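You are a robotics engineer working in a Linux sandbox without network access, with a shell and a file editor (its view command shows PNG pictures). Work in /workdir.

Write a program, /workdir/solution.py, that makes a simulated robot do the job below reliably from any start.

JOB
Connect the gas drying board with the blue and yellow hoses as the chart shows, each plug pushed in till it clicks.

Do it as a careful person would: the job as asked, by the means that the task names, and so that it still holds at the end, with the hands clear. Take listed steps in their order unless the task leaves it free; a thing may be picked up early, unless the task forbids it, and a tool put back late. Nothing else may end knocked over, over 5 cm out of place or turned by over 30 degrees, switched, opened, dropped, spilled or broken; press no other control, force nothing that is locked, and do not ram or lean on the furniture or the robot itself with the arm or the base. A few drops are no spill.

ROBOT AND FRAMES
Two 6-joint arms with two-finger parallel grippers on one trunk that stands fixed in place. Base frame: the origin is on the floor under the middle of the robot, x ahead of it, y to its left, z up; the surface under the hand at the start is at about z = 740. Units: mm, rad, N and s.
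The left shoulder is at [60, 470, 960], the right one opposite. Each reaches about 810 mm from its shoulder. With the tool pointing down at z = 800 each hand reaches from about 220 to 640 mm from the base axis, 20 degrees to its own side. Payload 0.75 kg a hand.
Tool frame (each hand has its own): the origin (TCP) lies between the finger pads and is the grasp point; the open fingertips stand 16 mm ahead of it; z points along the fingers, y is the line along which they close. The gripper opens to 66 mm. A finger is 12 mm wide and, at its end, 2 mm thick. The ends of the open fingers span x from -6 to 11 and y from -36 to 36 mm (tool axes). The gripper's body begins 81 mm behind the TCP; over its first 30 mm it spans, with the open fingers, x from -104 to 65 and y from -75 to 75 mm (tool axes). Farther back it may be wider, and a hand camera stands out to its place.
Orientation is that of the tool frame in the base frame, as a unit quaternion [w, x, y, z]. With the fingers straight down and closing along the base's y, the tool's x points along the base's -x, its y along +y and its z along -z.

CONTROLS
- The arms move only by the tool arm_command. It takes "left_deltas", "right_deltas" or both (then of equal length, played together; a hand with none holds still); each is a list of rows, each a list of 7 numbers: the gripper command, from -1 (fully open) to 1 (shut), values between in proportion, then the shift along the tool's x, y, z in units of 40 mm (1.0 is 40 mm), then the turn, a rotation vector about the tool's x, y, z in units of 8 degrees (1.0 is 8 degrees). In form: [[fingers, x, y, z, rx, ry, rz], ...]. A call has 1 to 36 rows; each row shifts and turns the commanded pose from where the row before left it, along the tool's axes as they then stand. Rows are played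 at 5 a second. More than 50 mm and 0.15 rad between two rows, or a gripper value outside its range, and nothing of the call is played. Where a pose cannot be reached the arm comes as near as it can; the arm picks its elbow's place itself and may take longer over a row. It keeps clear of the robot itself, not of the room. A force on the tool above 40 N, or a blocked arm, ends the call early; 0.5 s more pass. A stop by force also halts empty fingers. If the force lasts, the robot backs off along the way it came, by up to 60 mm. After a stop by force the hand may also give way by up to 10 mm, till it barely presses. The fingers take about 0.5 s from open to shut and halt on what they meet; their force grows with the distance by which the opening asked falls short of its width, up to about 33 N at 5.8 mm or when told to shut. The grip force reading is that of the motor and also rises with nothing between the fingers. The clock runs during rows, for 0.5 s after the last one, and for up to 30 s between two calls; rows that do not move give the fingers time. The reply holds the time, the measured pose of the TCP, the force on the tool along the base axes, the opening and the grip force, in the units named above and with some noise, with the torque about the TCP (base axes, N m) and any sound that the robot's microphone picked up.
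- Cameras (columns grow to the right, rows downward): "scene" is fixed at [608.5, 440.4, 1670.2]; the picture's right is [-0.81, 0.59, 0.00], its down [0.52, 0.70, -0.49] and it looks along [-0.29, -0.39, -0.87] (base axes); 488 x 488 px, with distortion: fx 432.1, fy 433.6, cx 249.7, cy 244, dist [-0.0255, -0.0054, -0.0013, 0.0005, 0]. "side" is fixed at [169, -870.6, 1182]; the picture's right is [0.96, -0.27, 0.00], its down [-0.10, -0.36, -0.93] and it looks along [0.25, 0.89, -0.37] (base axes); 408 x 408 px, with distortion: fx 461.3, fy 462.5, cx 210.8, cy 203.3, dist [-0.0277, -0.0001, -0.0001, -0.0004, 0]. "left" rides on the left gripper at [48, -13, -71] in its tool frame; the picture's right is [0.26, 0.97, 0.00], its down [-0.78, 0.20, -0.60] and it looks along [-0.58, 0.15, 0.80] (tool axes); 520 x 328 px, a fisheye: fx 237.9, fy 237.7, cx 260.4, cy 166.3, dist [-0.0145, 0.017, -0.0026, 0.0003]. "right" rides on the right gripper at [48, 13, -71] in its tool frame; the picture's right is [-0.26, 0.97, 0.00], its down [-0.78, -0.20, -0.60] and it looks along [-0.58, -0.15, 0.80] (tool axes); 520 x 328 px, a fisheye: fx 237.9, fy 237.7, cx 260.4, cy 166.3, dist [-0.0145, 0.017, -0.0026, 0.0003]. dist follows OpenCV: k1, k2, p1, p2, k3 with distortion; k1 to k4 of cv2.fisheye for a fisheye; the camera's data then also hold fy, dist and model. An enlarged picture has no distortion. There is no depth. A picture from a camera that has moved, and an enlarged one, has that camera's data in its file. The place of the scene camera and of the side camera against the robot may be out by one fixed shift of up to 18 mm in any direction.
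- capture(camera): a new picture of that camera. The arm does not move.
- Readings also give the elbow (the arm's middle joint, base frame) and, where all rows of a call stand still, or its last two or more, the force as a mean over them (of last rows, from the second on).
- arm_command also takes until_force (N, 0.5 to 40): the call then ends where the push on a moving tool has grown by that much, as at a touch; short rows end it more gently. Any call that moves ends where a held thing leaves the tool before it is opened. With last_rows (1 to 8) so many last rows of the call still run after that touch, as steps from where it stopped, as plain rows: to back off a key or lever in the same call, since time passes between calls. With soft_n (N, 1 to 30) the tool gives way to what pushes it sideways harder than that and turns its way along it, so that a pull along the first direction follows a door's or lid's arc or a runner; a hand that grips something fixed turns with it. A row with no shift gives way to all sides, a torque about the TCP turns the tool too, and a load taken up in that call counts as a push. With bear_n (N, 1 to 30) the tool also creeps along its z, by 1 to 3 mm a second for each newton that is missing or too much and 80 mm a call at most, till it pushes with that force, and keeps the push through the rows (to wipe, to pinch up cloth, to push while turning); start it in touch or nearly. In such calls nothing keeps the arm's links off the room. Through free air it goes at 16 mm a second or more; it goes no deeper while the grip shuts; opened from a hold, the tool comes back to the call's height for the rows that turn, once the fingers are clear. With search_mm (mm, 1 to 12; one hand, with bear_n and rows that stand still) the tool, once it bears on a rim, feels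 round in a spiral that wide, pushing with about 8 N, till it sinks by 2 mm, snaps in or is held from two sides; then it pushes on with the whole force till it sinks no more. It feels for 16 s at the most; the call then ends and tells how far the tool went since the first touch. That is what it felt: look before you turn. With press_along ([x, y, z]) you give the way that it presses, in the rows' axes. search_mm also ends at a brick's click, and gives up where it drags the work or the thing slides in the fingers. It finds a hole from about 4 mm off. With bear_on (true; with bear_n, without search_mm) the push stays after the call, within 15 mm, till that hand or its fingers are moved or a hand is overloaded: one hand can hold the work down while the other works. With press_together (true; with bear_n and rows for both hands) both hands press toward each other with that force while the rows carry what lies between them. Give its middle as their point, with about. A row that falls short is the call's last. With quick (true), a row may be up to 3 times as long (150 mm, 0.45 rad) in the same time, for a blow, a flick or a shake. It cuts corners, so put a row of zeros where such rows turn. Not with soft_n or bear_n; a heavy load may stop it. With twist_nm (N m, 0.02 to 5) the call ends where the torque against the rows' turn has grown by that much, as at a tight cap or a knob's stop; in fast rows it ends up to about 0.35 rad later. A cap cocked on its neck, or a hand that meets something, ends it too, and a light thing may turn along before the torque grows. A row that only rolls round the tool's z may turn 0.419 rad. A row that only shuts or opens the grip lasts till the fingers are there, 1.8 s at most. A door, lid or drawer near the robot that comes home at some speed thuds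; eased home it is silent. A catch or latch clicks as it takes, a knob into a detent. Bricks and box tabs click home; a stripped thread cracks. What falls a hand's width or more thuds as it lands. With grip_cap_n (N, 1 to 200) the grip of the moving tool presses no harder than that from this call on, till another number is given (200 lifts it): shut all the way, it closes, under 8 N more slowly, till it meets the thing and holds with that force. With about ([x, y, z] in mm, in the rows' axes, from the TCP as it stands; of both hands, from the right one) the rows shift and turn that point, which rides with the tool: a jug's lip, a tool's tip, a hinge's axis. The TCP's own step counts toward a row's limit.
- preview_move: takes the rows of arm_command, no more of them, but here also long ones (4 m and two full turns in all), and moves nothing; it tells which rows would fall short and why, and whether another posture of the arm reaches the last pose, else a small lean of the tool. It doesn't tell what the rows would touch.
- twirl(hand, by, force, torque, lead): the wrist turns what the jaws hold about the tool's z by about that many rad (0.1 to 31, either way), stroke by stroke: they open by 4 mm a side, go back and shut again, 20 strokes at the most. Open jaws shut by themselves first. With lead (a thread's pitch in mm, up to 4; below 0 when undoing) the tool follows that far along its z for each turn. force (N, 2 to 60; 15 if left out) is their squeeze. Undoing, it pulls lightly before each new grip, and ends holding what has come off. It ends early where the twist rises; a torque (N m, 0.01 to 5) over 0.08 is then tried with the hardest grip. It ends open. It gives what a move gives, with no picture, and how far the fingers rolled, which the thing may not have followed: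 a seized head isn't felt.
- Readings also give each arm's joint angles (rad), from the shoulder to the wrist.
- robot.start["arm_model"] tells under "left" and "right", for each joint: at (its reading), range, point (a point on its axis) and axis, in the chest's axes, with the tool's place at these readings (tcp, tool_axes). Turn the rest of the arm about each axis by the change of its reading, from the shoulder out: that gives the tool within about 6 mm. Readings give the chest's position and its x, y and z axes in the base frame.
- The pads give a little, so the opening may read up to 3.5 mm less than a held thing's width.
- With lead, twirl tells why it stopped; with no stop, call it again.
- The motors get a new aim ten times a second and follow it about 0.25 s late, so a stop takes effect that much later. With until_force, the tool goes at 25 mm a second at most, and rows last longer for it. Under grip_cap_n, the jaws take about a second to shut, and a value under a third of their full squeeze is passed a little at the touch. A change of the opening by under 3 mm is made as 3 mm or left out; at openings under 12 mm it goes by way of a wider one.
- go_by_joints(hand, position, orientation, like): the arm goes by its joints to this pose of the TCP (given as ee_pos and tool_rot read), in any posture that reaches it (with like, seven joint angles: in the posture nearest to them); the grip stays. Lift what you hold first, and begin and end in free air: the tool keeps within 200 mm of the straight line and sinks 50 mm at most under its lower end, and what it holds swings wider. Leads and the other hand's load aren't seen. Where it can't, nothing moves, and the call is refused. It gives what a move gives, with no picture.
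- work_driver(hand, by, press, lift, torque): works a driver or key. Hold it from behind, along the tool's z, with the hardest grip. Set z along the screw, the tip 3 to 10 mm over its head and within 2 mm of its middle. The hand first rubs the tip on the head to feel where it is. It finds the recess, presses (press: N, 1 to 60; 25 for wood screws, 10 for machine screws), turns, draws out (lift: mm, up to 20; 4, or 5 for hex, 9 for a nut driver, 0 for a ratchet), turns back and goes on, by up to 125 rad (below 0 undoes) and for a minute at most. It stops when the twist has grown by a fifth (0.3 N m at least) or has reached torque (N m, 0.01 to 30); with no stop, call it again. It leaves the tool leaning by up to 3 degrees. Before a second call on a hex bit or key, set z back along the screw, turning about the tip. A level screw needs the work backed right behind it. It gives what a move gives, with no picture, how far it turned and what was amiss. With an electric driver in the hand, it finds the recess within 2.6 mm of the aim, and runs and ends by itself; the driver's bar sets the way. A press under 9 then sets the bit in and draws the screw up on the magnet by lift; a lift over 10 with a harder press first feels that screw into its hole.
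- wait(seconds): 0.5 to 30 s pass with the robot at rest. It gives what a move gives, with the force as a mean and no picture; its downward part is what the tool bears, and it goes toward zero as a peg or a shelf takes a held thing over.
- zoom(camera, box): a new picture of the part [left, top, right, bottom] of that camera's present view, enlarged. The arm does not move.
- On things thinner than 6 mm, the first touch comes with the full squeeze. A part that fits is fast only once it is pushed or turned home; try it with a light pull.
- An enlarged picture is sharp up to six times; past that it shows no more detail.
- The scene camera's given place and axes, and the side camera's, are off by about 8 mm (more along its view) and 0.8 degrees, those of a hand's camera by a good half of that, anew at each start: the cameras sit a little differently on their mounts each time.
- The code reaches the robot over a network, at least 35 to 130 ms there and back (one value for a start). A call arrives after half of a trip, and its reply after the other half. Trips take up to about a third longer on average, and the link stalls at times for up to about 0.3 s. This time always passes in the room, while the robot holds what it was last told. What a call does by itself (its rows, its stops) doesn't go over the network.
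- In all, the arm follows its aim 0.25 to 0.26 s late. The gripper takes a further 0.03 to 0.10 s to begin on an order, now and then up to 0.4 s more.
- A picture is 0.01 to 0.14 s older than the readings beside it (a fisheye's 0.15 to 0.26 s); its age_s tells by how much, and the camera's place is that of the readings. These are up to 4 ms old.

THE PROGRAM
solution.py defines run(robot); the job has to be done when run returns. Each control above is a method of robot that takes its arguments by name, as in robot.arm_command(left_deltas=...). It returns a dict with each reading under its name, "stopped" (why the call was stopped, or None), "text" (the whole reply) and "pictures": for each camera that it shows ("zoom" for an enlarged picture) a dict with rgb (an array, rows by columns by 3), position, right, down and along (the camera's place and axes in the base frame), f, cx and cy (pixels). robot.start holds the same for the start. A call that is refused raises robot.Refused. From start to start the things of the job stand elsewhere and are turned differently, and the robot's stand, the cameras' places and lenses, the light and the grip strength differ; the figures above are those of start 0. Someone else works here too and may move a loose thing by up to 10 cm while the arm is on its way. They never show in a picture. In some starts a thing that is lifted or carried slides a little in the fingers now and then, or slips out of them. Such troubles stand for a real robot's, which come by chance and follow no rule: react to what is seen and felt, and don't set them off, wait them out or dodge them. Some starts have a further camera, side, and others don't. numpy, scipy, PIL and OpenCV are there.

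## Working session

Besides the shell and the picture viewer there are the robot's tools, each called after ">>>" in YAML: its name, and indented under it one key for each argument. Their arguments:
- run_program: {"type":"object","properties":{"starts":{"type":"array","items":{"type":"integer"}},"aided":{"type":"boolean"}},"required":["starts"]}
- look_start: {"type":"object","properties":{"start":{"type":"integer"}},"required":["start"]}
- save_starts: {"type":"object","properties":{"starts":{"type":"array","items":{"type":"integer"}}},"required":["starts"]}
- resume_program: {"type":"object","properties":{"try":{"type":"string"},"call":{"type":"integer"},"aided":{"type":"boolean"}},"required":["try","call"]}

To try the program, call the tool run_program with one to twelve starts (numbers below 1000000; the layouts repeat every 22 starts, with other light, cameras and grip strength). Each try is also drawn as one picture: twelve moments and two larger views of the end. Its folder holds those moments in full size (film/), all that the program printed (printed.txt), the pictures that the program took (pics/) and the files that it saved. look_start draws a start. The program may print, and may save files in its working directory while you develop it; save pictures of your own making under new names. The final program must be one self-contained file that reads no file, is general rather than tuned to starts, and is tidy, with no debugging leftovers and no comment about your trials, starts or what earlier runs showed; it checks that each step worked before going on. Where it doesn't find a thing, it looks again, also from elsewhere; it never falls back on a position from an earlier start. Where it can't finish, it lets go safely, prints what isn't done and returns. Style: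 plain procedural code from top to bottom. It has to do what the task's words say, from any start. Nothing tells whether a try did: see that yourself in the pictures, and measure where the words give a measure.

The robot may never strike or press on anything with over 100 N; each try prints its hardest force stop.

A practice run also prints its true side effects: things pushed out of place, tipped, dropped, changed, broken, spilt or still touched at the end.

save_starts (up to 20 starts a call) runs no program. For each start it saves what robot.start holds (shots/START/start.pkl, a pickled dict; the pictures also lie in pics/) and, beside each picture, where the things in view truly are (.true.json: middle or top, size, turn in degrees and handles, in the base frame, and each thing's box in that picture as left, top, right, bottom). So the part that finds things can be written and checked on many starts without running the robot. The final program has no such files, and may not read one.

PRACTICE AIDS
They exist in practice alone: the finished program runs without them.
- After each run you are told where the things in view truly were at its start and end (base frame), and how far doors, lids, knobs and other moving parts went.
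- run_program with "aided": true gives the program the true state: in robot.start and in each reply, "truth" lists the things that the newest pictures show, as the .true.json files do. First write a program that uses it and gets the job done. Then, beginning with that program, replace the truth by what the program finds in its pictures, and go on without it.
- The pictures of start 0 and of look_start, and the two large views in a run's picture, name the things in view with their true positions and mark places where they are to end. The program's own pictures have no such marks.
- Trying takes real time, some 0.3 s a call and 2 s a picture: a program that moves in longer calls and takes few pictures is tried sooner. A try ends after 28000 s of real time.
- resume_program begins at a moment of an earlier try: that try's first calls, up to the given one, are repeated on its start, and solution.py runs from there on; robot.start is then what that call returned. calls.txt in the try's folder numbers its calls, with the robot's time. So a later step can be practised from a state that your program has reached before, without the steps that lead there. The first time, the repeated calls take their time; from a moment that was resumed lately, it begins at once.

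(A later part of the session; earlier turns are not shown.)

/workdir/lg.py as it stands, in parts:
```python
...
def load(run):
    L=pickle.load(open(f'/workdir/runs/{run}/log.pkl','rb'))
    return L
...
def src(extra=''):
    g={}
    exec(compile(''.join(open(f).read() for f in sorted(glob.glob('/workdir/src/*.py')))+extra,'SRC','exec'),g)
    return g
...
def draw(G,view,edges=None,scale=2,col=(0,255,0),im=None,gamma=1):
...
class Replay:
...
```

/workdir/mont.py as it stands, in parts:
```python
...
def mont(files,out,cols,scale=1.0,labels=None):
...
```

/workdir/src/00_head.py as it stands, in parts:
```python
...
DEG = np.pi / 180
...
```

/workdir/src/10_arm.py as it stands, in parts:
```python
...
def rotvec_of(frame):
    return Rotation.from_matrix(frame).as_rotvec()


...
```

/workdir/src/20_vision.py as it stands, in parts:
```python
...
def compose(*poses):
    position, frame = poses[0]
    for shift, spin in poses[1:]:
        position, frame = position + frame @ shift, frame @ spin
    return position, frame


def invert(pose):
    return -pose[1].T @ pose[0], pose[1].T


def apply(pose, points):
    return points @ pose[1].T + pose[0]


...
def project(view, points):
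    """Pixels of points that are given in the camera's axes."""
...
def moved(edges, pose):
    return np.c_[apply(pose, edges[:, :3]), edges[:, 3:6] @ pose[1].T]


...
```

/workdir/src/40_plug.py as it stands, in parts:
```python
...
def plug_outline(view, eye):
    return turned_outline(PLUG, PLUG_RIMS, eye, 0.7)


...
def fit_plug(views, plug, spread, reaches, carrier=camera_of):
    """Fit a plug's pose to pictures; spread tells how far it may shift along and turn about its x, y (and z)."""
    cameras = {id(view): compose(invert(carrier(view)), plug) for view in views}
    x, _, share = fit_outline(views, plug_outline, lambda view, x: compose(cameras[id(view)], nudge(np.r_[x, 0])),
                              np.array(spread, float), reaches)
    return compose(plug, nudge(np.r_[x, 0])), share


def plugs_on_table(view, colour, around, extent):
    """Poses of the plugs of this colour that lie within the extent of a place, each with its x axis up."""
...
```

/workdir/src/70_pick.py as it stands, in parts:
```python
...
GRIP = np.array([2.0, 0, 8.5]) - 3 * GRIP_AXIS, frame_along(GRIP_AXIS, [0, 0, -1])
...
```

```bash
cd /workdir && cat src/40_plug.py src/50_room.py src/60_survey.py src/70_pick.py e9.py dbg.py lg.py
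```

```text
# ---------------------------------------------------------------- plugs

# Plug axes: origin in the middle of the coloured body, z from the nose toward the hose.
PLUG = [(-26.2, 1.3), (-24.6, 2.6), (-23.0, 3.0), (-13.2, 3.0), (-13.2, 6.9), (13.2, 6.9), (13.2, 4.4), (23.0, 2.8)]
PLUG_RIMS = [PLUG[0], PLUG[4], PLUG[5]]
PLUG_RADIUS = 7.0
# Places along and across a plug, and how much its colour there speaks for it.
PLUG_PATTERN = np.array(
    [(a, b, 1 / 15) for a in (-11, -5.5, 0, 5.5, 11) for b in (-4.5, 0, 4.5)]
    + [(a, b, -0.08) for a in (-9, 0, 9) for b in (-10, 10)]
    + [(a, b, -0.08) for a in (-18.5, 18.5) for b in (-5.5, 5.5)]
    + [(a, 0, -0.06) for a in (-20, -24, -31)]
    + [(a, 0, 0.05) for a in (27, 30, 33)])
BRASS_PATTERN = np.array([(a, 0, 0.08) for a in (17, 20)] + [(a, 0, -0.06) for a in (-18, -21, -24)])


def frame_along(axis, across):
    """The frame with this z axis and its x axis nearest to the direction across."""
    z = unit(axis)
    y = unit(np.cross(z, across))
    return np.array([np.cross(y, z), y, z]).T


def colour_map(rgb, colour):
    red, blue = tints(rgb)
    if colour == "blue":
        return ramp(blue - red, 0.3, 0.6) * ramp(blue, 0.05, 0.2) * ramp(-red, 0.05, 0.2)
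    if colour == "brass":
        return ramp(-blue, 0.35, 0.6) * ramp(red, 0.05, 0.15)
    return ramp(-blue, 0.6, 1.0) * ramp(-red, -0.55, -0.4)


def plug_outline(view, eye):
    return turned_outline(PLUG, PLUG_RIMS, eye, 0.7)


def plug_guesses(view, colour, middles, axes, least):
    """Of all these middles and axes, the pairs at which a plug seems to be, the likeliest first."""
    shade, brass = colour_map(view["rgb"], colour), colour_map(view["rgb"], "brass")
    to_camera = invert(camera_of(view))

    def value_at(image, points):
        pixels = project(view, points)
        return ndimage.map_coordinates(image, [pixels[..., 1], pixels[..., 0]], order=1)

    middles = middles[value_at(shade, apply(to_camera, middles)) > 0.3]
    seen, scores = apply(to_camera, middles), []
    for axis in axes @ to_camera[1].T:
        across = unit(np.cross(axis, seen))[:, None]
        scores.append(sum(value_at(image, seen[:, None] + spots[:, :1] * axis + spots[:, 1:2] * across) @ spots[:, 2]
                          for image, spots in ((shade, PLUG_PATTERN), (brass, BRASS_PATTERN))))
    scores, best, guesses = np.max(scores, axis=0), np.argmax(scores, axis=0), []
    rays = unit(seen)
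    while len(scores) and scores.max() > least and len(guesses) < 12:
        k = scores.argmax()
        guesses.append((middles[k], axes[best[k]], scores[k]))
        scores[np.linalg.norm(rays - rays[k], axis=1) * np.linalg.norm(seen[k]) < 12] = 0
    return guesses


def fit_plug(views, plug, spread, reaches, carrier=camera_of):
    """Fit a plug's pose to pictures; spread tells how far it may shift along and turn about its x, y (and z)."""
    cameras = {id(view): compose(invert(carrier(view)), plug) for view in views}
    x, _, share = fit_outline(views, plug_outline, lambda view, x: compose(cameras[id(view)], nudge(np.r_[x, 0])),
                              np.array(spread, float), reaches)
    return compose(plug, nudge(np.r_[x, 0])), share


def plugs_on_table(view, colour, around, extent):
    """Poses of the plugs of this colour that lie within the extent of a place, each with its x axis up."""
    xs, ys = [np.arange(around[k] - extent[k], around[k] + extent[k], 1.5) for k in (0, 1)]
    middles = np.stack(np.broadcast_arrays(xs[:, None], ys, TABLE_Z + PLUG_RADIUS), axis=-1).reshape(-1, 3)
    axes = np.array([heading(angle * DEG) for angle in range(0, 360, 10)])
    plugs = []
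    for middle, axis, score in plug_guesses(view, colour, middles, axes, 0.75):
        scale = view["focal"][0] / np.linalg.norm(middle - camera_of(view)[0])
        reaches = np.geomspace(max(2.5 * scale, 2.5), 2, 4)
        plug, share = fit_plug([view], (middle, frame_along(axis, UP)), (1.5, 3, 3, 0.15, 0.03), reaches)
        plugs.append((plug, score, share))
    return plugs


# ---------------------------------------------------------------- keeping clear

# Balls (x, y, z, radius) that fill the gripper, in tool axes.
GRIPPER = np.array([
    (0, 0, -28, 20), (0, -16, -52, 26), (0, 16, -52, 26),
    (0, -58, -84, 22), (0, -22, -84, 24), (0, 22, -84, 24), (0, 58, -84, 22),
    (54, -13, -84, 15), (54, 13, -84, 15), (-50, 0, -105, 24), (-90, 0, -108, 30),
    (0, 0, -125, 40), (0, 0, -165, 38)], float)


def arm_balls(hand, q):
    elbow, wrist, _, frame = chain(hand, q)
    gripper = wrist + (GRIPPER[:, :3] + [0, 0, ARM[hand]["tool"]]) @ frame.T
    links = np.r_[np.linspace(wrist, elbow, 6), np.linspace(elbow, ARM[hand]["shoulder"], 5)[1:]]
    return np.r_[gripper, links], np.r_[GRIPPER[:, 3], np.full(len(links), 36.0)]


def obstacles():
    """Low and high corners, in board axes, of the modules, the plugs that are in, and the chart."""
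    boxes = [module_block(name) * [[1, 1, 0], [1, 1, 1]] for name in MODULES]
    boxes += [SOCKETS[name] + [[-8, -8, -10], [8, 8, 42 if name in WORLD["plugged"] else 0]] for name in SOCKETS]
    return np.array(boxes + [[[165, -200, 0], [400, 200, 330]]])


def room_left(hand, q):
    """The least distance from the gripper's body and the arm to the table and the things on it."""
    centres, radii = arm_balls(hand, q)
    points, boxes = apply(invert(WORLD["board"]), centres)[:, None], obstacles()
    gaps = np.linalg.norm(np.maximum(np.maximum(boxes[:, 0] - points, points - boxes[:, 1]), 0), axis=-1)
    return np.min(np.minimum(gaps.min(axis=1), centres[:, 2] - TABLE_Z) - radii)


def room_between(angles):
    """The least distance between the two arms at these joint angles."""
    (a, a_radii), (b, b_radii) = [arm_balls(hand, angles[hand]) for hand in HANDS]
    return np.min(np.linalg.norm(a[:, None] - b, axis=-1) - a_radii[:, None] - b_radii)


def posture(hand, position, frame):
    """Joint angles for a pose that keeps the arm well away from its singular postures, or None."""
    q = inverse(hand, np.asarray(position, float), frame)
    if q is None or q[4] < 0.3 or q[2] - ARM[hand]["crank"] < 0.45 or abs(q[3]) > 2.3:
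        return None
    return q


def parked(hand):
    return inverse(hand, np.array([340.0, SIDE[hand] * 380, 1050]), tool_frame(0, 0))


def aimed(hand, target, frame, distance):
    """Joint angles at which the camera sees the target from this distance, just ahead of the fingertips."""
    sight = ARM[hand]["mount"][0] + distance * np.array([-0.19, SIDE[hand] * 0.05, 0.98])
    return posture(hand, target - frame @ sight, frame)


def look_at(robot, hand, point, half_angle):
    """An enlarged picture round a point of the base frame."""
    camera = compose(pose_now(hand), true_mount(hand))
    return look(robot, hand, apply(invert(camera), point), half_angle)


# ---------------------------------------------------------------- the survey


def find_board(robot):
    """Look for the board from above, from one place after another."""
    for hand, x, y in (("left", 370, 70), ("left", 310, 30), ("right", 340, -90), ("left", 430, 150)):
        above = inverse(hand, np.array([x, y, 1060.0]), tool_frame(0, 0))
        go(robot, {OTHER[hand]: parked(OTHER[hand])}, {hand: above})
        view = look(robot, hand)
        seat_camera(view)
        for guess in board_guesses(view):
            WORLD["board"], WORLD["place"] = guess, np.r_[guess[0][:2], azimuth_of(guess[1][:, 0])]
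            if sight_board(view) is not None:
                return True
    return False


def calibrate_arm(robot, hand):
    """Look at the board from several sides; tells whether it was seen often enough."""
    side, seen = SIDE[hand], 0
    go(robot, {OTHER[hand]: parked(OTHER[hand])})
    for azimuth, tilt, roll, distance in ((30, 20, 0, 350), (75, 15, 0, 300), (50, 40, 25, 260), (15, 45, 0, 270),
                                          (-15, 25, 0, 280), (-60, -15, 0, 300), (45, 25, -25, 300), (60, 30, 0, 350)):
        frame = tool_frame(-side * azimuth * DEG, tilt * DEG) @ about_z(side * roll * DEG)
        options = [aimed(hand, apply(WORLD["board"], np.array([30.0, side * y, 70])), frame, distance)
                   for y in (30, 80, 130, 180)]
        options = [q for q in options if q is not None and room_left(hand, q) > 40]
        if options and seen < 6:
            go(robot, {hand: options[0]})
            view = look(robot, hand)
            if ARM[hand]["seat"] is ARM[hand]["mount"]:
                seat_camera(view)
            seen += sight_board(view) is not None
    return seen >= 3


def look_over_hoses(robot, hand):
    """A picture of the table on this hand's side of the board."""
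    side = SIDE[hand]
    middle = WORLD["board"][0] + [40, side * 320, 0]
    options = [aimed(hand, middle - [back, 0, 0], tool_frame(side * 90 * DEG, -10 * DEG), 330) for back in (0, 40, 80, 120)]
    go(robot, {hand: next(q for q in options if q is not None)})
    return look_at(robot, hand, middle, 0.72)


# ---------------------------------------------------------------- taking plugs

# A held plug points 55 degrees from the fingers toward the camera, which then sees its nose.
GRIP_TILT = 55 * DEG
GRIP_AXIS = -np.array([np.sin(GRIP_TILT), 0, np.cos(GRIP_TILT)])
GRIP = np.array([2.0, 0, 8.5]) - 3 * GRIP_AXIS, frame_along(GRIP_AXIS, [0, 0, -1])


def grasp_pose(middle, axis, across):
    """The tool's pose for holding a plug, with the hand on the side that across points to."""
    return compose((middle, frame_along(axis, across)), invert(GRIP))


def table_grasps(hand, plug):
    """Ways to take a lying plug as (cost, twist, lean), the straightest first."""
    grasps = []
    for twist, lean in itertools.product(np.arange(-30, 31, 5) * DEG, np.arange(-20, 21, 5) * DEG):
        position, frame = table_grasp(plug, twist, lean)
        low, high = posture(hand, position, frame), posture(hand, position + 70 * UP, frame)
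        if low is not None and high is not None and room_left(hand, low) > 0:
            grasps.append((np.hypot(twist, 0.8 * lean), twist, lean))
    return sorted(grasps)


def table_grasp(plug, twist, lean):
    axis = heading(azimuth_of(plug[1][:, 2]) + twist)
    return grasp_pose(plug[0], axis, turn(lean * axis) @ UP)


def see_again(robot, hand, plug, colour, extent):
    """The plug of this colour that lies nearest to where one was seen, or None."""
    view = look_at(robot, hand, plug[0], 0.45)
    found = [pose for pose, _, _ in plugs_on_table(view, colour, plug[0], (extent, extent))]
    return min(found, key=lambda pose: np.linalg.norm(pose[0] - plug[0]), default=None)


def holds_plug(hand):
    return 10.5 < ARM[hand]["width"] < 15.5


def pick_up(robot, hand, plug, colour):
    """Take a plug from the table; tells whether it is in the fingers."""
    set_opening(hand, 32)
    for height, extent in ((65, 30), (22, 12)):
        grasps = table_grasps(hand, plug)
        if not grasps:
            return False
        position, frame = table_grasp(plug, *grasps[0][1:])
        if height > 50:
            go(robot, {hand: inverse(hand, position + height * UP, frame)})
        else:
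            line_up(robot, hand, (position + height * UP, frame), -UP)
        plug = see_again(robot, hand, plug, colour, extent)
        if plug is None:
            return False
    frame = table_grasp(plug, *grasps[0][1:])[1]
    steer(robot, hand, GRIP[0], plug[0] + 10 * UP, frame, -UP, 0.8)
    feel(robot, hand, GRIP[0], -UP, 24, 5)
    grip(robot, hand, 0)
    return holds_plug(hand)


def snap(robot,p=None,cams=('scene','side')):
    for c in cams:
        if c in robot.start['pictures']: robot.capture(camera=c)
def run(robot):
    read_arms(robot)
    WORLD.update(sightings=[], plugged=[])
    find_board(robot); P={}
    for h in HANDS:
        calibrate_arm(robot,h)
        v=look_over_hoses(robot,h); P[h]={c:plugs_on_table(v,c,WORLD['board'][0]+[60,SIDE[h]*320,0],(280,150)) for c in('blue','yellow')}
    for h,c in (('left','blue'),('right','yellow')):
        o=OTHER[h]; s=SIDE[h]
        plug=min((p[0] for p in P[h][c]),key=lambda p:p[0][0])
        ok=pick_up(robot,h,plug,c); print(ok,ARM[h]['width'],pose_now(h)[0].round(1),ARM[h]['force'])
        p,f=pose_now(h)
        go(robot,{h:inverse(h,p+40*UP,f)},speed=15)
        look_at(robot,h,apply(pose_now(h),GRIP[0]),0.4)
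        hoist=inverse(h,np.array([min(p[0],400),p[1],1190]),f)
        go(robot,{h:inverse(h,p+150*UP,f)},{h:hoist},speed=25); snap(robot)
        D=np.array([370,WORLD['board'][0][1]*0.5+s*30,1190]); az=-s*45*DEG
        go(robot,{h:inverse(h,D-50*heading(az),tool_frame(az,GRIP_TILT))},speed=20)
        look_at(robot,h,apply(pose_now(h),GRIP[0]),0.4)
        set_opening(o,40)
        az=s*35*DEG; E=D-240*UP
        go(robot,{o:inverse(o,E-110*heading(az),tool_frame(az,GRIP_TILT))}); snap(robot)
        for i in range(4): look(robot,o); robot.wait(seconds=0.5)
        go(robot,{o:parked(o)})
        go(robot,{h:hoist},{h:inverse(h,p+[0,s*60,150],f)},{h:inverse(h,p+8*UP,f)},speed=25); grip(robot,h,30); go(robot,{h:inverse(h,p+150*UP,f)},{h:parked(h)})

# ---- dev only: log every call
import pickle as _pk, time as _tm
_run = run
class _Rec:
    def __init__(s, r): s._r = r; s.start = r.start; s.Refused = r.Refused; s.log = [('start', {}, s._strip(r.start))]
    def _strip(s, x):
        x = dict(x); x['pictures'] = {c: dict(p, rgb=cv2.imencode('.png', p['rgb'])[1].tobytes()) for c, p in x.get('pictures', {}).items()}
        return x
    def __getattr__(s, n):
        def f(**k):
            try: x = getattr(s._r, n)(**k)
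            except s.Refused as e:
                s.log.append((n, k, ('refused', str(e)))); raise
            s.log.append((n, k, s._strip(x))); return x
        return f
def run(robot):
    r = _Rec(robot)
    try: _run(r)
    finally: _pk.dump(r.log, open('log.pkl', 'wb'))
import pickle, cv2, numpy as np, glob
def load(run):
    L=pickle.load(open(f'/workdir/runs/{run}/log.pkl','rb'))
    return L
def dec(reply):
    r=dict(reply); r['pictures']={c:dict(p,rgb=cv2.imdecode(np.frombuffer(p['rgb'],np.uint8),1)) for c,p in reply.get('pictures',{}).items()}
    return r
def src(extra=''):
    g={}
    exec(compile(''.join(open(f).read() for f in sorted(glob.glob('/workdir/src/*.py')))+extra,'SRC','exec'),g)
    return g
class Fake:
    def __init__(s,start): s.start=start
def views(G,run,keep=None):
    """replay readings; yields (index, name, kwargs, view)"""
    L=load(run); G['read_arms'](Fake(dec(L[0][2]))); out=[]
    for i,(n,k,r) in enumerate(L):
        if isinstance(r,tuple): continue
        G['take_readings'](r)
        if n in('capture','zoom') and k['camera'] in('left','right') and (keep is None or i in keep):
            p=list(dec(r)['pictures'].values())[0]
            v=G['make_view'](k['camera'],p); v['i']=i; v['width']=G['ARM'][k['camera']]['width']; out.append(v)
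    return out
def draw(G,view,edges=None,scale=2,col=(0,255,0),im=None,gamma=1):
    if im is None:
        im=(255*(view['rgb']/255)**gamma).astype(np.uint8)[:,:,::-1]
        im=cv2.resize(im,None,fx=scale,fy=scale,interpolation=cv2.INTER_CUBIC)
    if edges is not None and len(edges):
        px=G['project'](view,edges[:,:3])
        for p,z in zip((px+0.5)*scale-0.5,edges[:,2]):
            if z>10 and abs(p).max()<1e4: cv2.circle(im,(int(p[0]*16),int(p[1]*16)),14,col,-1,cv2.LINE_AA,4)
    return im
class End(Exception): pass
class Replay:
    class Refused(Exception): pass
    def __init__(s,run,upto=None): s.L=load(run); s.start=dec(s.L[0][2]); s.i=0; s.upto=upto or len(s.L)-1
    def __getattr__(s,n):
        def f(**k):
            if s.i>=s.upto: raise End('end of log')
            s.i+=1; m,kk,r=s.L[s.i]
            if m!=n: raise End(f'call {s.i}: log has {m}, program asks {n}')
            if isinstance(r,tuple): raise s.Refused(r[1])
            return dec(r)
        return f
```

>>> run_program:
  starts: [0,9]

```text
start 0: the program ran to its end; ended at 171 s after 96 calls; force stops 0; side effects: none; picture: runs/016_start0/film.png
truly, at the start (base frame, mm): blue gas hose middle [354.0, 364.0, 743.0]; blue hose plug middle [314.0, 275.0, 747.0], turned 163.0 degrees; blue hose plug middle [353.0, 266.0, 747.0], turned -8.0 degrees; blue gas hose middle [346.0, -362.0, 743.0]; blue hose plug middle [312.0, -270.0, 747.0], turned 12.0 degrees; blue hose plug middle [351.0, -264.0, 747.0], turned -175.0 degrees; blue gas hose middle [534.0, 353.0, 743.0]; blue hose plug middle [498.0, 261.0, 747.0], turned 165.0 degrees; blue hose plug middle [538.0, 255.0, 747.0], turned -5.0 degrees; blue gas hose middle [554.0, -400.0, 743.0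]; blue hose plug middle [528.0, -305.0, 747.0], turned 6.0 degrees; blue hose plug middle [568.0, -303.0, 747.0], turned -180.0 degrees; blue gas hose middle [631.0, 327.0, 743.0]; blue hose plug middle [600.0, 234.0, 747.0], turned 169.0 degrees; blue hose plug middle [640.0, 229.0, 747.0], turned -2.0 degrees; yellow gas hose middle [455.0, 349.0, 743.0]
truly, at the end (base frame, mm): blue gas hose middle [270.0, 300.0, 613.0]; blue hose plug middle [302.0, 294.0, 749.0], turned -128.0 degrees; blue hose plug middle [269.0, 314.0, 445.0], turned 179.0 degrees; blue gas hose middle [346.0, -362.0, 743.0]; blue hose plug middle [312.0, -269.0, 747.0], turned 8.0 degrees; blue hose plug middle [351.0, -264.0, 747.0], turned -172.0 degrees; blue gas hose middle [534.0, 353.0, 743.0]; blue hose plug middle [498.0, 261.0, 747.0], turned 165.0 degrees; blue hose plug middle [538.0, 255.0, 747.0], turned -5.0 degrees; blue gas hose middle [571.0, -397.0, 743.0]; blue hose plug middle [528.0, -306.0, 747.0], turned 16.0 degrees; blue hose plug middle [568.0, -302.0, 747.0], turned -166.0 degrees; blue gas hose middle [631.0, 327.0, 743.0]; blue hose plug middle [600.0, 234.0, 747.0], turned 169.0 degrees; blue hose plug middle [640.0, 229.0, 747.0], turned -2.0 degrees; yellow gas hose middle [459.0, 346.0, 743.0]
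True 12.5 [314.2 286.4 755.5] [-3.93  0.45  1.94]
True 12.5 [ 424.9 -319.9  756.4] [-1.09 -1.17  1.14]

start 9: the program ran to its end; ended at 171 s after 96 calls; force stops 0; side effects: none; picture: runs/016_start9/film.png
truly, at the start (base frame, mm): blue gas hose middle [308.0, 336.0, 743.0]; blue hose plug middle [261.0, 249.0, 747.0], turned 159.0 degrees; blue hose plug middle [299.0, 238.0, 747.0], turned -8.0 degrees; blue gas hose middle [316.0, -364.0, 743.0]; blue hose plug middle [260.0, -284.0, 747.0], turned 26.0 degrees; blue hose plug middle [297.0, -268.0, 747.0], turned -160.0 degrees; blue gas hose middle [445.0, 356.0, 743.0]; blue hose plug middle [450.0, 258.0, 747.0], turned -170.0 degrees; blue hose plug middle [489.0, 268.0, 747.0], turned 19.0 degrees; blue gas hose middle [477.0, -383.0, 743.0]; blue hose plug middle [463.0, -286.0, 747.0], turned -1.0 degrees; blue hose plug middle [503.0, -289.0, 747.0], turned 173.0 degrees; blue gas hose middle [542.0, 329.0, 743.0]; blue hose plug middle [562.0, 233.0, 747.0], turned -161.0 degrees; blue hose plug middle [599.0, 248.0, 747.0], turned 28.0 degrees; yellow gas hose middle [371.0, 359.0, 755.0]
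truly, at the end (base frame, mm): blue hose plug middle [251.0, 268.0, 749.0], turned -136.0 degrees; blue gas hose middle [315.0, -365.0, 743.0]; blue hose plug middle [260.0, -284.0, 747.0], turned 21.0 degrees; blue hose plug middle [297.0, -268.0, 747.0], turned -157.0 degrees; blue gas hose middle [445.0, 356.0, 743.0]; blue hose plug middle [450.0, 258.0, 747.0], turned -165.0 degrees; blue hose plug middle [489.0, 268.0, 747.0], turned 15.0 degrees; blue gas hose middle [491.0, -385.0, 743.0]; blue hose plug middle [475.0, -288.0, 747.0], turned 1.0 degrees; blue hose plug middle [503.0, -289.0, 747.0], turned -177.0 degrees; blue gas hose middle [542.0, 329.0, 743.0]; blue hose plug middle [562.0, 233.0, 747.0], turned -161.0 degrees; blue hose plug middle [599.0, 248.0, 747.0], turned 28.0 degrees; yellow gas hose middle [392.0, 363.0, 745.0]; yellow hose plug middle [378.0, 269.0, 747.0], turned -13.0 degrees; yellow hose plug middle [397.0, 269.0, 749.0], turned -56.0 degrees
True 12.6 [267.9 255.7 756.3] [-2.52  0.9   0.4 ]
True 12.5 [ 349.4 -290.   755.1] [-2.81 -1.81  2.82]
```

View /workdir/runs/016_start0/film.png

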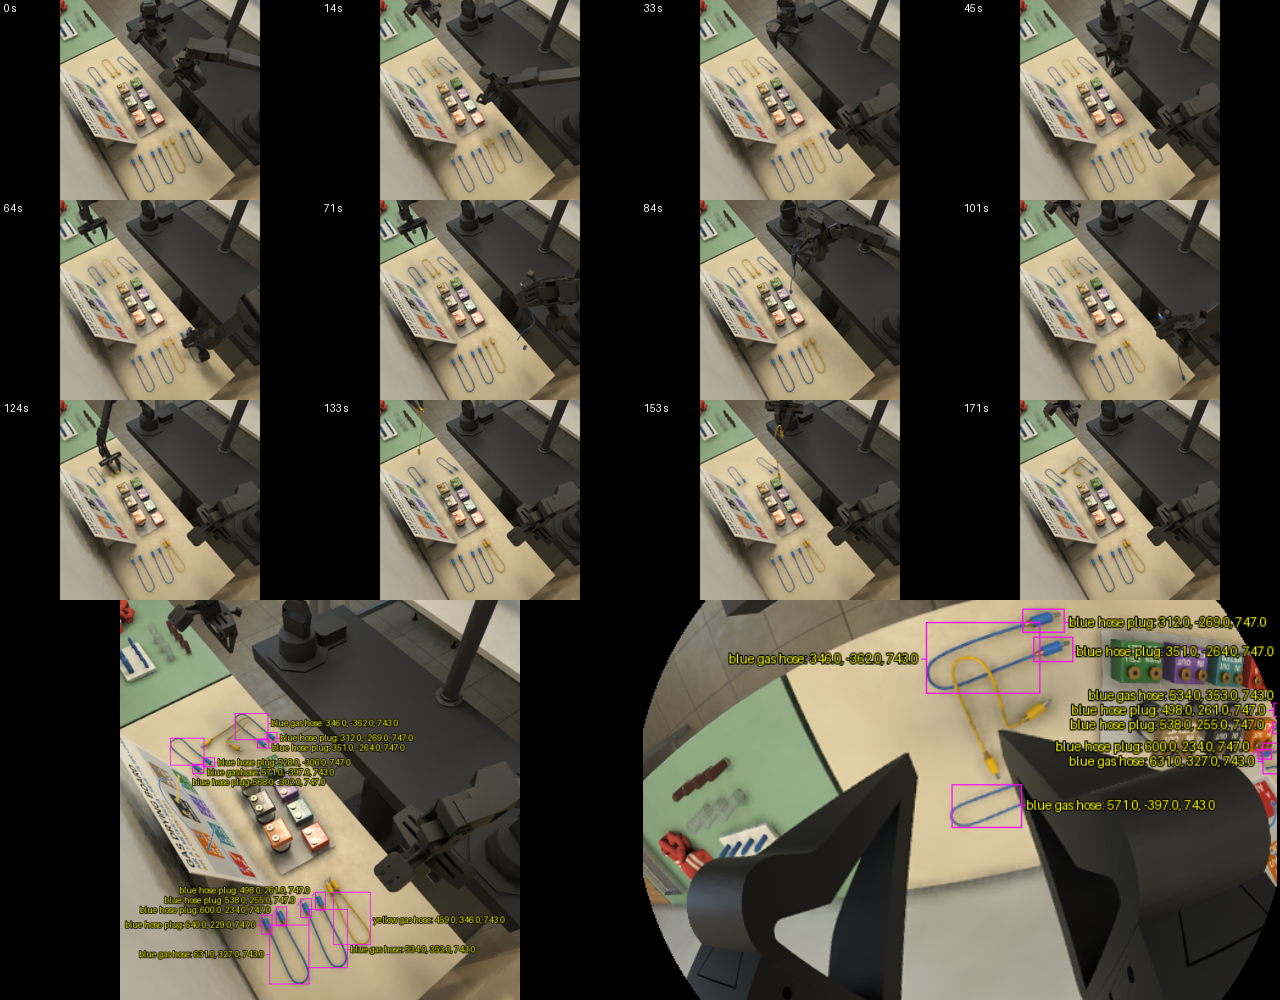

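```bash
cd /workdir && ls runs/016_start0 runs/016_start0/pics runs/016_start9/pics | grep -v json | tr '\n' ' '; cat mont.py; sed -n 30,100p runs/016_start0/calls.txt | cut -c1-150
```

```text
runs/016_start0: calls.txt film film.png log.pkl pics printed.txt solution.py  runs/016_start0/pics: 000_left.png 000_right.png 000_scene.png 000_side.png 002_left.png 006_left.png 008_left.png 011_left.png 013_left.png 016_left.png 018_left.png 021_zoom.png 025_right.png 027_right.png 030_right.png 032_right.png 035_right.png 037_right.png 040_zoom.png 042_zoom.png 045_zoom.png 051_zoom.png 054_scene.png 055_side.png 058_zoom.png 061_scene.png 062_side.png 063_right.png 065_right.png 067_right.png 069_right.png 080_zoom.png 083_zoom.png 093_zoom.png 096_scene.png 097_side.png 100_zoom.png 102_scene.png 103_side.png 104_left.png 106_left.png 108_left.png 110_left.png  runs/016_start9/pics: 000_left.png 000_right.png 000_scene.png 000_side.png 003_left.png 006_left.png 009_left.png 011_left.png 014_left.png 016_left.png 019_left.png 021_zoom.png 025_right.png 028_right.png 030_right.png 033_right.png 035_right.png 038_right.png 040_zoom.png 043_zoom.png 045_zoom.png 051_zoom.png 054_scene.png 055_side.png 058_zoom.png 061_scene.png 062_side.png 063_right.png 065_right.png 067_right.png 069_right.png 080_zoom.png 083_zoom.png 093_zoom.png 096_scene.png 097_side.png 100_zoom.png 102_scene.png 103_side.png 104_left.png 106_left.png 108_left.png 110_left.png import sys, cv2, numpy as np
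def mont(files,out,cols,scale=1.0,labels=None):
    ims=[cv2.imread(f) if isinstance(f,str) else f for f in files]
    ims=[cv2.resize(i,None,fx=scale,fy=scale,interpolation=cv2.INTER_CUBIC if scale>1 else cv2.INTER_AREA) for i in ims]
    h=max(i.shape[0] for i in ims); w=max(i.shape[1] for i in ims)
    rows=(len(ims)+cols-1)//cols
    M=np.zeros((rows*h,cols*w,3),np.uint8)
    for k,i in enumerate(ims):
        r,c=divmod(k,cols); M[r*h:r*h+i.shape[0],c*w:c*w+i.shape[1]]=i
        lab=labels[k] if labels else (files[k][-28:] if isinstance(files[k],str) else str(k))
        cv2.putText(M,lab,(c*w+4,r*h+14),cv2.FONT_HERSHEY_SIMPLEX,0.45,(255,0,255),1)
    cv2.imwrite(out,M)
if __name__=='__main__':
    mont(sys.argv[4:],sys.argv[1],int(sys.argv[2]),float(sys.argv[3]))
30 47.9 s capture
31 52.8 s arm_command
32 52.8 s zoom
33 56.8 s arm_command
34 56.9 s zoom
35 59.2 s arm_command
36 59.2 s zoom
37 60.7 s arm_command
38 62.7 s arm_command
39 64.3 s arm_command
40 65.8 s arm_command
41 65.9 s zoom
42 70.9 s arm_command
43 71.0 s capture
44 71.1 s capture
45 78.3 s arm_command
46 78.4 s zoom
47 84.2 s arm_command
48 84.3 s capture
49 84.3 s capture
50 84.5 s capture
51 85.5 s wait
52 85.6 s capture
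53 86.7 s wait
54 86.8 s capture
55 87.9 s wait
56 87.9 s capture
57 89.0 s wait
58 92.8 s arm_command
59 100.7 s arm_command
60 104.2 s arm_command
61 105.8 s arm_command
62 110.8 s arm_command
63 114.8 s arm_command
64 115.0 s zoom
65 117.2 s arm_command
66 117.3 s zoom
67 119.0 s arm_command
68 119.9 s arm_command
69 120.9 s arm_command
70 121.9 s arm_command
71 122.8 s arm_command
72 124.3 s arm_command
73 125.9 s arm_command
74 127.4 s arm_command
75 127.5 s zoom
76 132.5 s arm_command
77 132.6 s capture
78 132.7 s capture
79 140.3 s arm_command
80 140.3 s zoom
81 144.2 s arm_command
82 144.2 s capture
83 144.3 s capture
84 144.4 s capture
85 145.5 s wait
86 145.6 s capture
87 146.7 s wait
88 146.7 s capture
89 147.8 s wait
90 147.9 s capture
91 149.0 s wait
92 152.8 s arm_command
93 160.6 s arm_command
94 164.2 s arm_command
95 166.2 s arm_command
96 171.4 s arm_command
```

```bash
cd /workdir && P=runs/016_start0/pics; python mont.py v/m.png 4 0.62 $P/042_zoom.png $P/045_zoom.png $P/051_zoom.png $P/058_zoom.png $P/080_zoom.png $P/083_zoom.png $P/093_zoom.png $P/100_zoom.png $P/054_scene.png $P/055_side.png $P/061_scene.png $P/062_side.png $P/096_scene.png $P/097_side.png $P/102_scene.png $P/103_side.png; python mont.py v/m2.png 2 1 $P/063_right.png $P/069_right.png $P/104_left.png $P/110_left.png runs/016_start9/pics/063_right.png runs/016_start9/pics/104_left.png
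```

```text
(no output)
```

View /workdir/v/m.png

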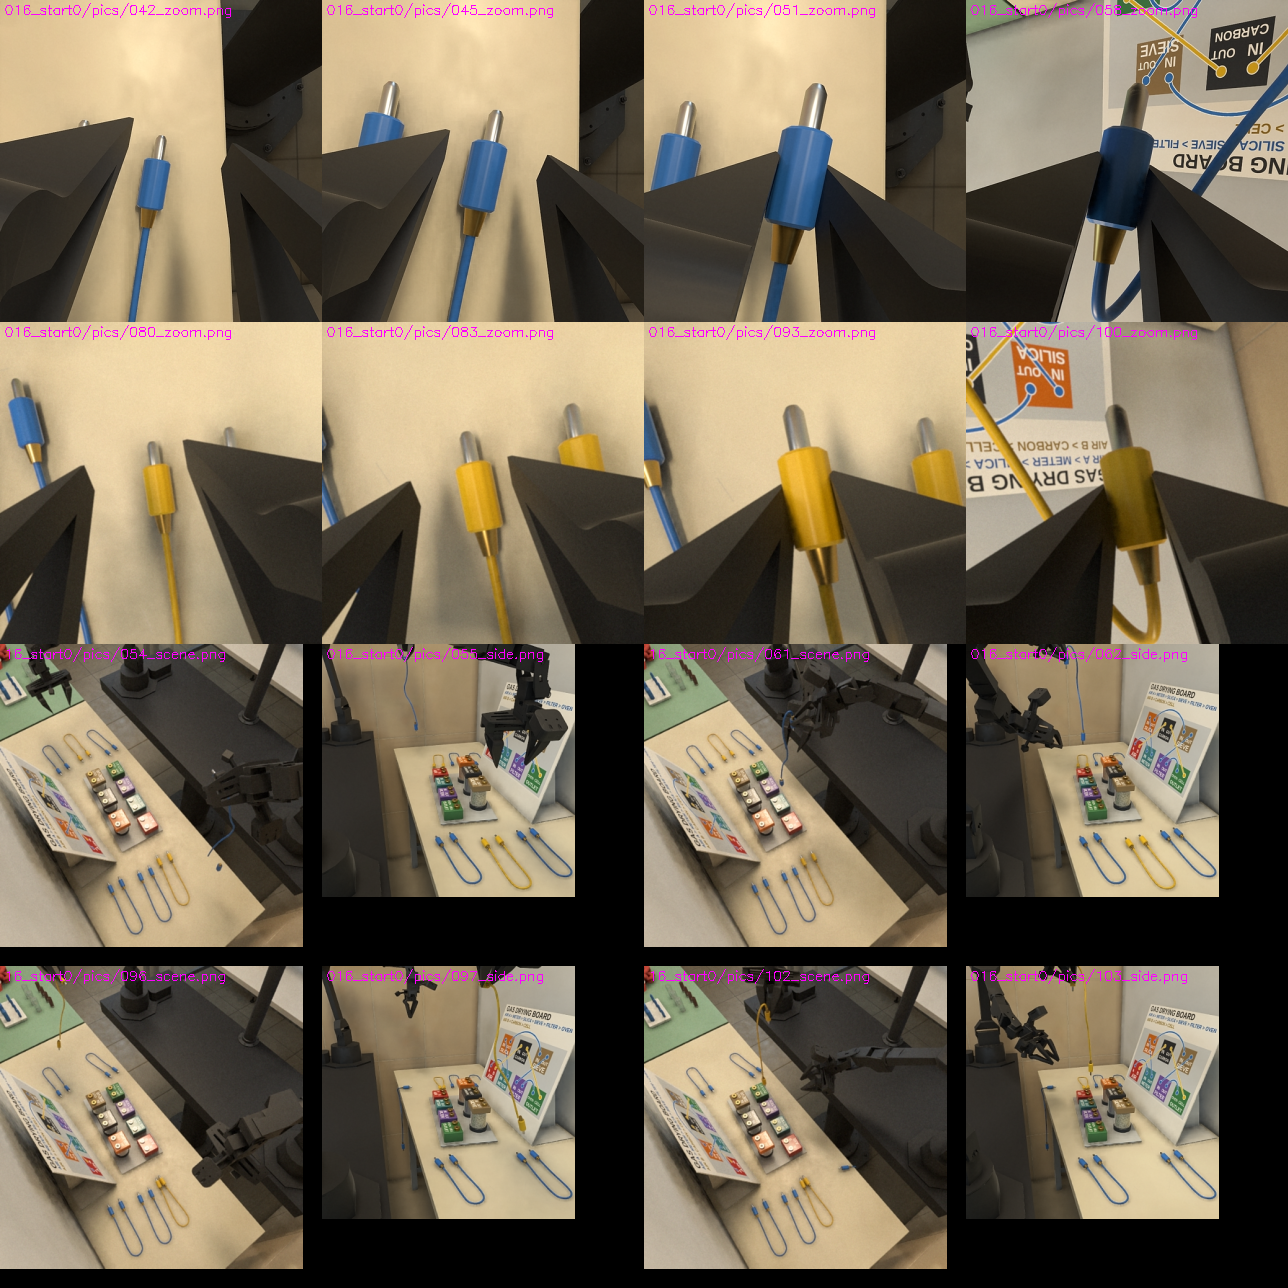

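View /workdir/v/m2.png

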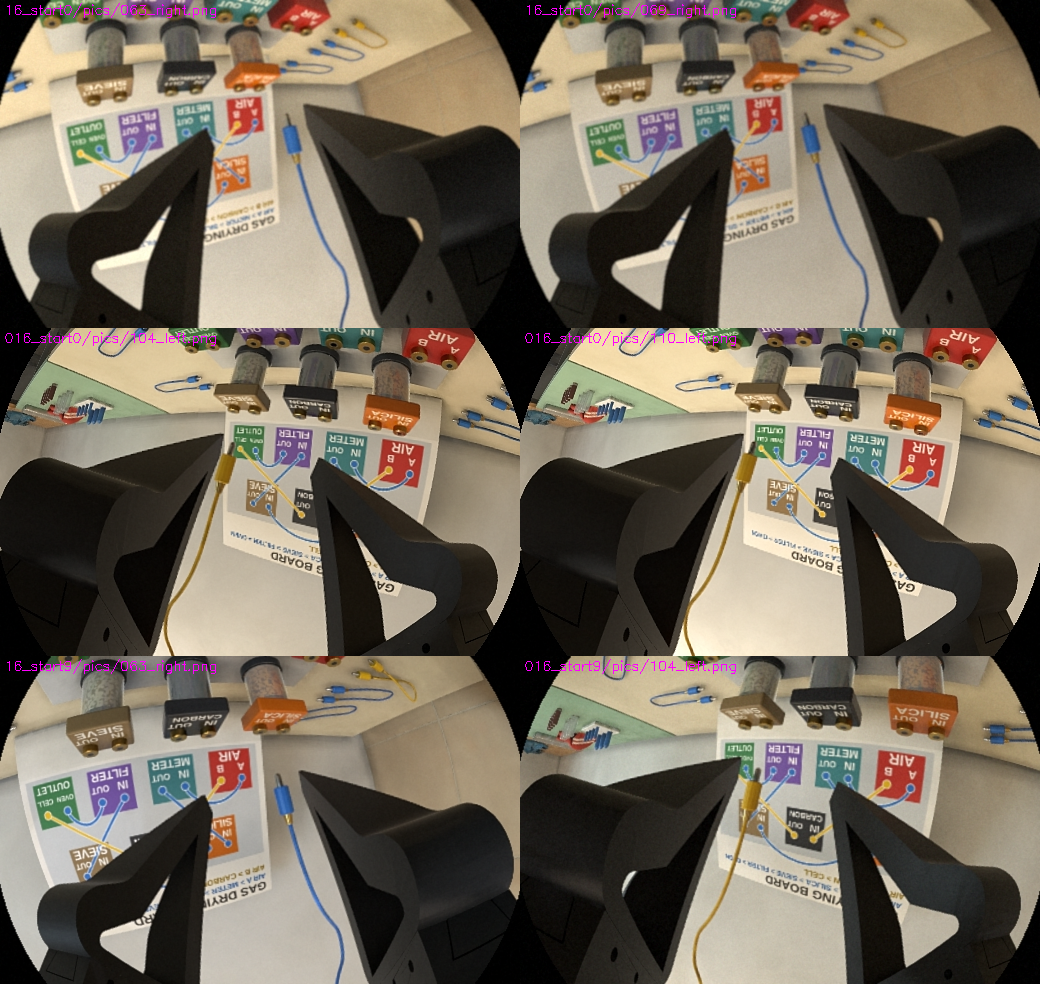

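```bash
cd /workdir && cat t9.py && cat > t10.py <<'EOF'
import lg, numpy as np, cv2, pickle, sys
from mont import mont
np.set_printoptions(precision=2,suppress=True,linewidth=150)
data=[]
for run in ('016_start0','016_start9'):
    G=lg.src(open('e9.py').read())
    seen=[]
    mv=G['make_view']
    def mk(h,p,mv=mv,seen=seen,G=G):
        v=mv(h,p); v['width']=G['ARM'][h].get('width'); seen.append(v); return v
    G['make_view']=mk
    class R(lg.Replay): pass
    try: G['run'](lg.Replay(run))
    except lg.End as e: print(e)
    for v in seen:
        v['cam']=G['camera_of'](v); v['tool']=G['tool_of'](v); v['seat']=G['true_mount'](v['hand'])
    data.append([v for v in seen[2:] if v['fisheye'] is None or v['width']<45])
    print([(i,v['hand'],v['width'],v['focal'][0].round()) for i,v in enumerate(data[-1])])
for d in data:
    for v in d:
        v['rgb']=v['rgb'].astype(np.uint8); v.pop('slopes'); v.pop('level')
pickle.dump(data,open('v/plugviews.pkl','wb'))
EOF
python t10.py
```

```text
import lg, numpy as np, time, sys, pickle, cv2, json
from mont import mont
np.set_printoptions(suppress=True,linewidth=200,precision=2)
G=lg.src(); globals().update({k:v for k,v in G.items() if not k.startswith('__')})
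ims=[];lab=[];keep=[]
for s in (6,7,9,12,16,17,18,19):
    robot=lg.Replay(f'015_start{s}'); read_arms(robot); WORLD.update(sightings=[],plugged=[]); find_board(robot); V={}
    for h in HANDS: calibrate_arm(robot,h); V[h]=look_over_hoses(robot,h); look(robot,h)
    T=np.array([t['centre'] for t in json.load(open(f'shots/{s}/pics/000_scene.true.json'))['things'] if 'plug' in t['name']])
    for h in HANDS:
        v=V[h]; mid=WORLD['board'][0]+[60,SIDE[h]*320,0]; t=time.time()
        P={c:plugs_on_table(v,c,mid,(280,150)) for c in('blue','yellow')}; t=time.time()-t
        e=np.array([p[0]-T[np.argmin(np.linalg.norm(T-p[0],axis=1))] for p,_,_ in P['blue']]); 
        print(s,h,len(P['blue']),len(P['yellow']),np.median(e,axis=0),'score',round(min(p[1] for c in P for p in P[c]),2),'share',round(min(p[2] for c in P for p in P[c]),2),round(t,1))
        xs=np.arange(mid[0]-260,mid[0]+240,1.); ys=np.arange(mid[1]-120,mid[1]+140,1.) if h=='left' else np.arange(mid[1]-140,mid[1]+120,1.)
        im=top_view(v,745,xs,ys).astype(np.uint8)[:,:,::-1].copy()
        for c in P:
            for p,_,_ in P[c]:
                a=p[0]; b=p[0]-26*p[1][:,2]; cv2.line(im,(int(a[1]-ys[0]),int(a[0]-xs[0])),(int(b[1]-ys[0]),int(b[0]-xs[0])),(0,0,255),1)
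        ims.append(im[::-1,::-1]); lab.append(f'{s}{h[0]}')
mont(ims,'v/a.png',8,0.95,lab)
True 12.5 [314.2 286.4 755.5] [-3.93  0.45  1.94]
True 12.5 [ 424.9 -319.9  756.4] [-1.09 -1.17  1.14]
[(0, 'left', 66.0, np.float64(230.0)), (1, 'right', 66.0, np.float64(232.0)), (2, 'left', 32.0, np.float64(477.0)), (3, 'left', 32.0, np.float64(474.0)), (4, 'left', 12.5, np.float64(539.0)), (5, 'left', 12.6, np.float64(539.0)), (6, 'right', 40.0, np.float64(238.0)), (7, 'right', 40.0, np.float64(238.0)), (8, 'right', 40.0, np.float64(238.0)), (9, 'right', 40.0, np.float64(238.0)), (10, 'right', 32.0, np.float64(477.0)), (11, 'right', 32.0, np.float64(470.0)), (12, 'right', 12.5, np.float64(541.0)), (13, 'right', 12.6, np.float64(541.0)), (14, 'left', 39.5, np.float64(238.0)), (15, 'left', 39.5, np.float64(238.0)), (16, 'left', 39.5, np.float64(238.0)), (17, 'left', 39.5, np.float64(238.0))]
True 12.6 [267.9 255.7 756.3] [-2.52  0.9   0.4 ]
True 12.5 [ 349.4 -290.   755.1] [-2.81 -1.81  2.82]
[(0, 'left', 65.9, np.float64(232.0)), (1, 'right', 65.9, np.float64(230.0)), (2, 'left', 32.0, np.float64(474.0)), (3, 'left', 32.0, np.float64(468.0)), (4, 'left', 12.6, np.float64(537.0)), (5, 'left', 12.6, np.float64(537.0)), (6, 'right', 40.0, np.float64(238.0)), (7, 'right', 40.0, np.float64(238.0)), (8, 'right', 40.0, np.float64(238.0)), (9, 'right', 40.0, np.float64(238.0)), (10, 'right', 32.0, np.float64(484.0)), (11, 'right', 32.0, np.float64(488.0)), (12, 'right', 12.5, np.float64(551.0)), (13, 'right', 12.5, np.float64(551.0)), (14, 'left', 39.5, np.float64(238.0)), (15, 'left', 39.5, np.float64(238.0)), (16, 'left', 39.5, np.float64(238.0)), (17, 'left', 39.5, np.float64(238.0))]
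```

```bash
cd /workdir && cat > t11.py <<'EOF'
import lg, numpy as np, cv2, pickle, sys
from mont import mont
np.set_printoptions(precision=2,suppress=True,linewidth=150)
G=lg.src(); globals().update({k:v for k,v in G.items() if not k.startswith('__')})
data=pickle.load(open('v/plugviews.pkl','rb'))
def fix(v):
    rgb=v['rgb'].astype(np.float32); v['rgb']=rgb
    smooth = cv2.GaussianBlur(rgb, (0, 0), 0.8)
    v['slopes']=[cv2.Sobel(smooth, cv2.CV_32F, dx, 1 - dx, ksize=3) / 8 for dx in (1, 0)]
    v['level']=cv2.GaussianBlur(rgb, (0, 0), 2) + 24
for d in data:
    for v in d: fix(v)
G['camera_of']=lambda v,e=None:v['cam']
fit_plug.__defaults__=(lambda v:v['cam'],)
ims=[]
for d in data[:1]:
  for i,c in ((3,'blue'),(11,'yellow'),(4,'blue'),(12,'yellow')):
    v=d[i]
    g=apply(v['tool'],GRIP[0])
    if v['width']>20:
        P=plugs_on_table(v,c,g,(15,15)); p,s,sh=P[0]
    else:
        p,sh=fit_plug([v],compose(v['tool'],GRIP),(3,2,4,0.1,0.15),(24,12,6,4,3))
        print('in hand',compose(invert(GRIP),invert(v['tool']),p)[0],rotvec_of(compose(invert(GRIP),invert(v['tool']),p)[1])/DEG)
    print(p[0],sh)
    pc=compose(invert(v['cam']),p)
    im=lg.draw(G,v,moved(plug_outline(v,invert(pc)[0]),pc),scale=2.4,gamma=0.7)
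    c=(project(v,pc[0])*2.4).astype(int); ims.append(im[max(c[1]-440,0):c[1]+420,c[0]-160:c[0]+160])
mont(ims,'v/a.png',4,1)
EOF
python t11.py
```

```text
[311.1  277.21 747.97] 0.6919431279620853
[ 423.   -310.83  746.34] 0.4075829383886256
in hand [-2.74 -0.3   1.05] [ 0.04  2.97 -0.  ]
[313.07 273.69 782.88] 0.7163461538461539
in hand [-4.59  0.24  0.06] [-1.55 -4.42  0.  ]
[ 421.96 -307.98  781.63] 0.5215311004784688
```

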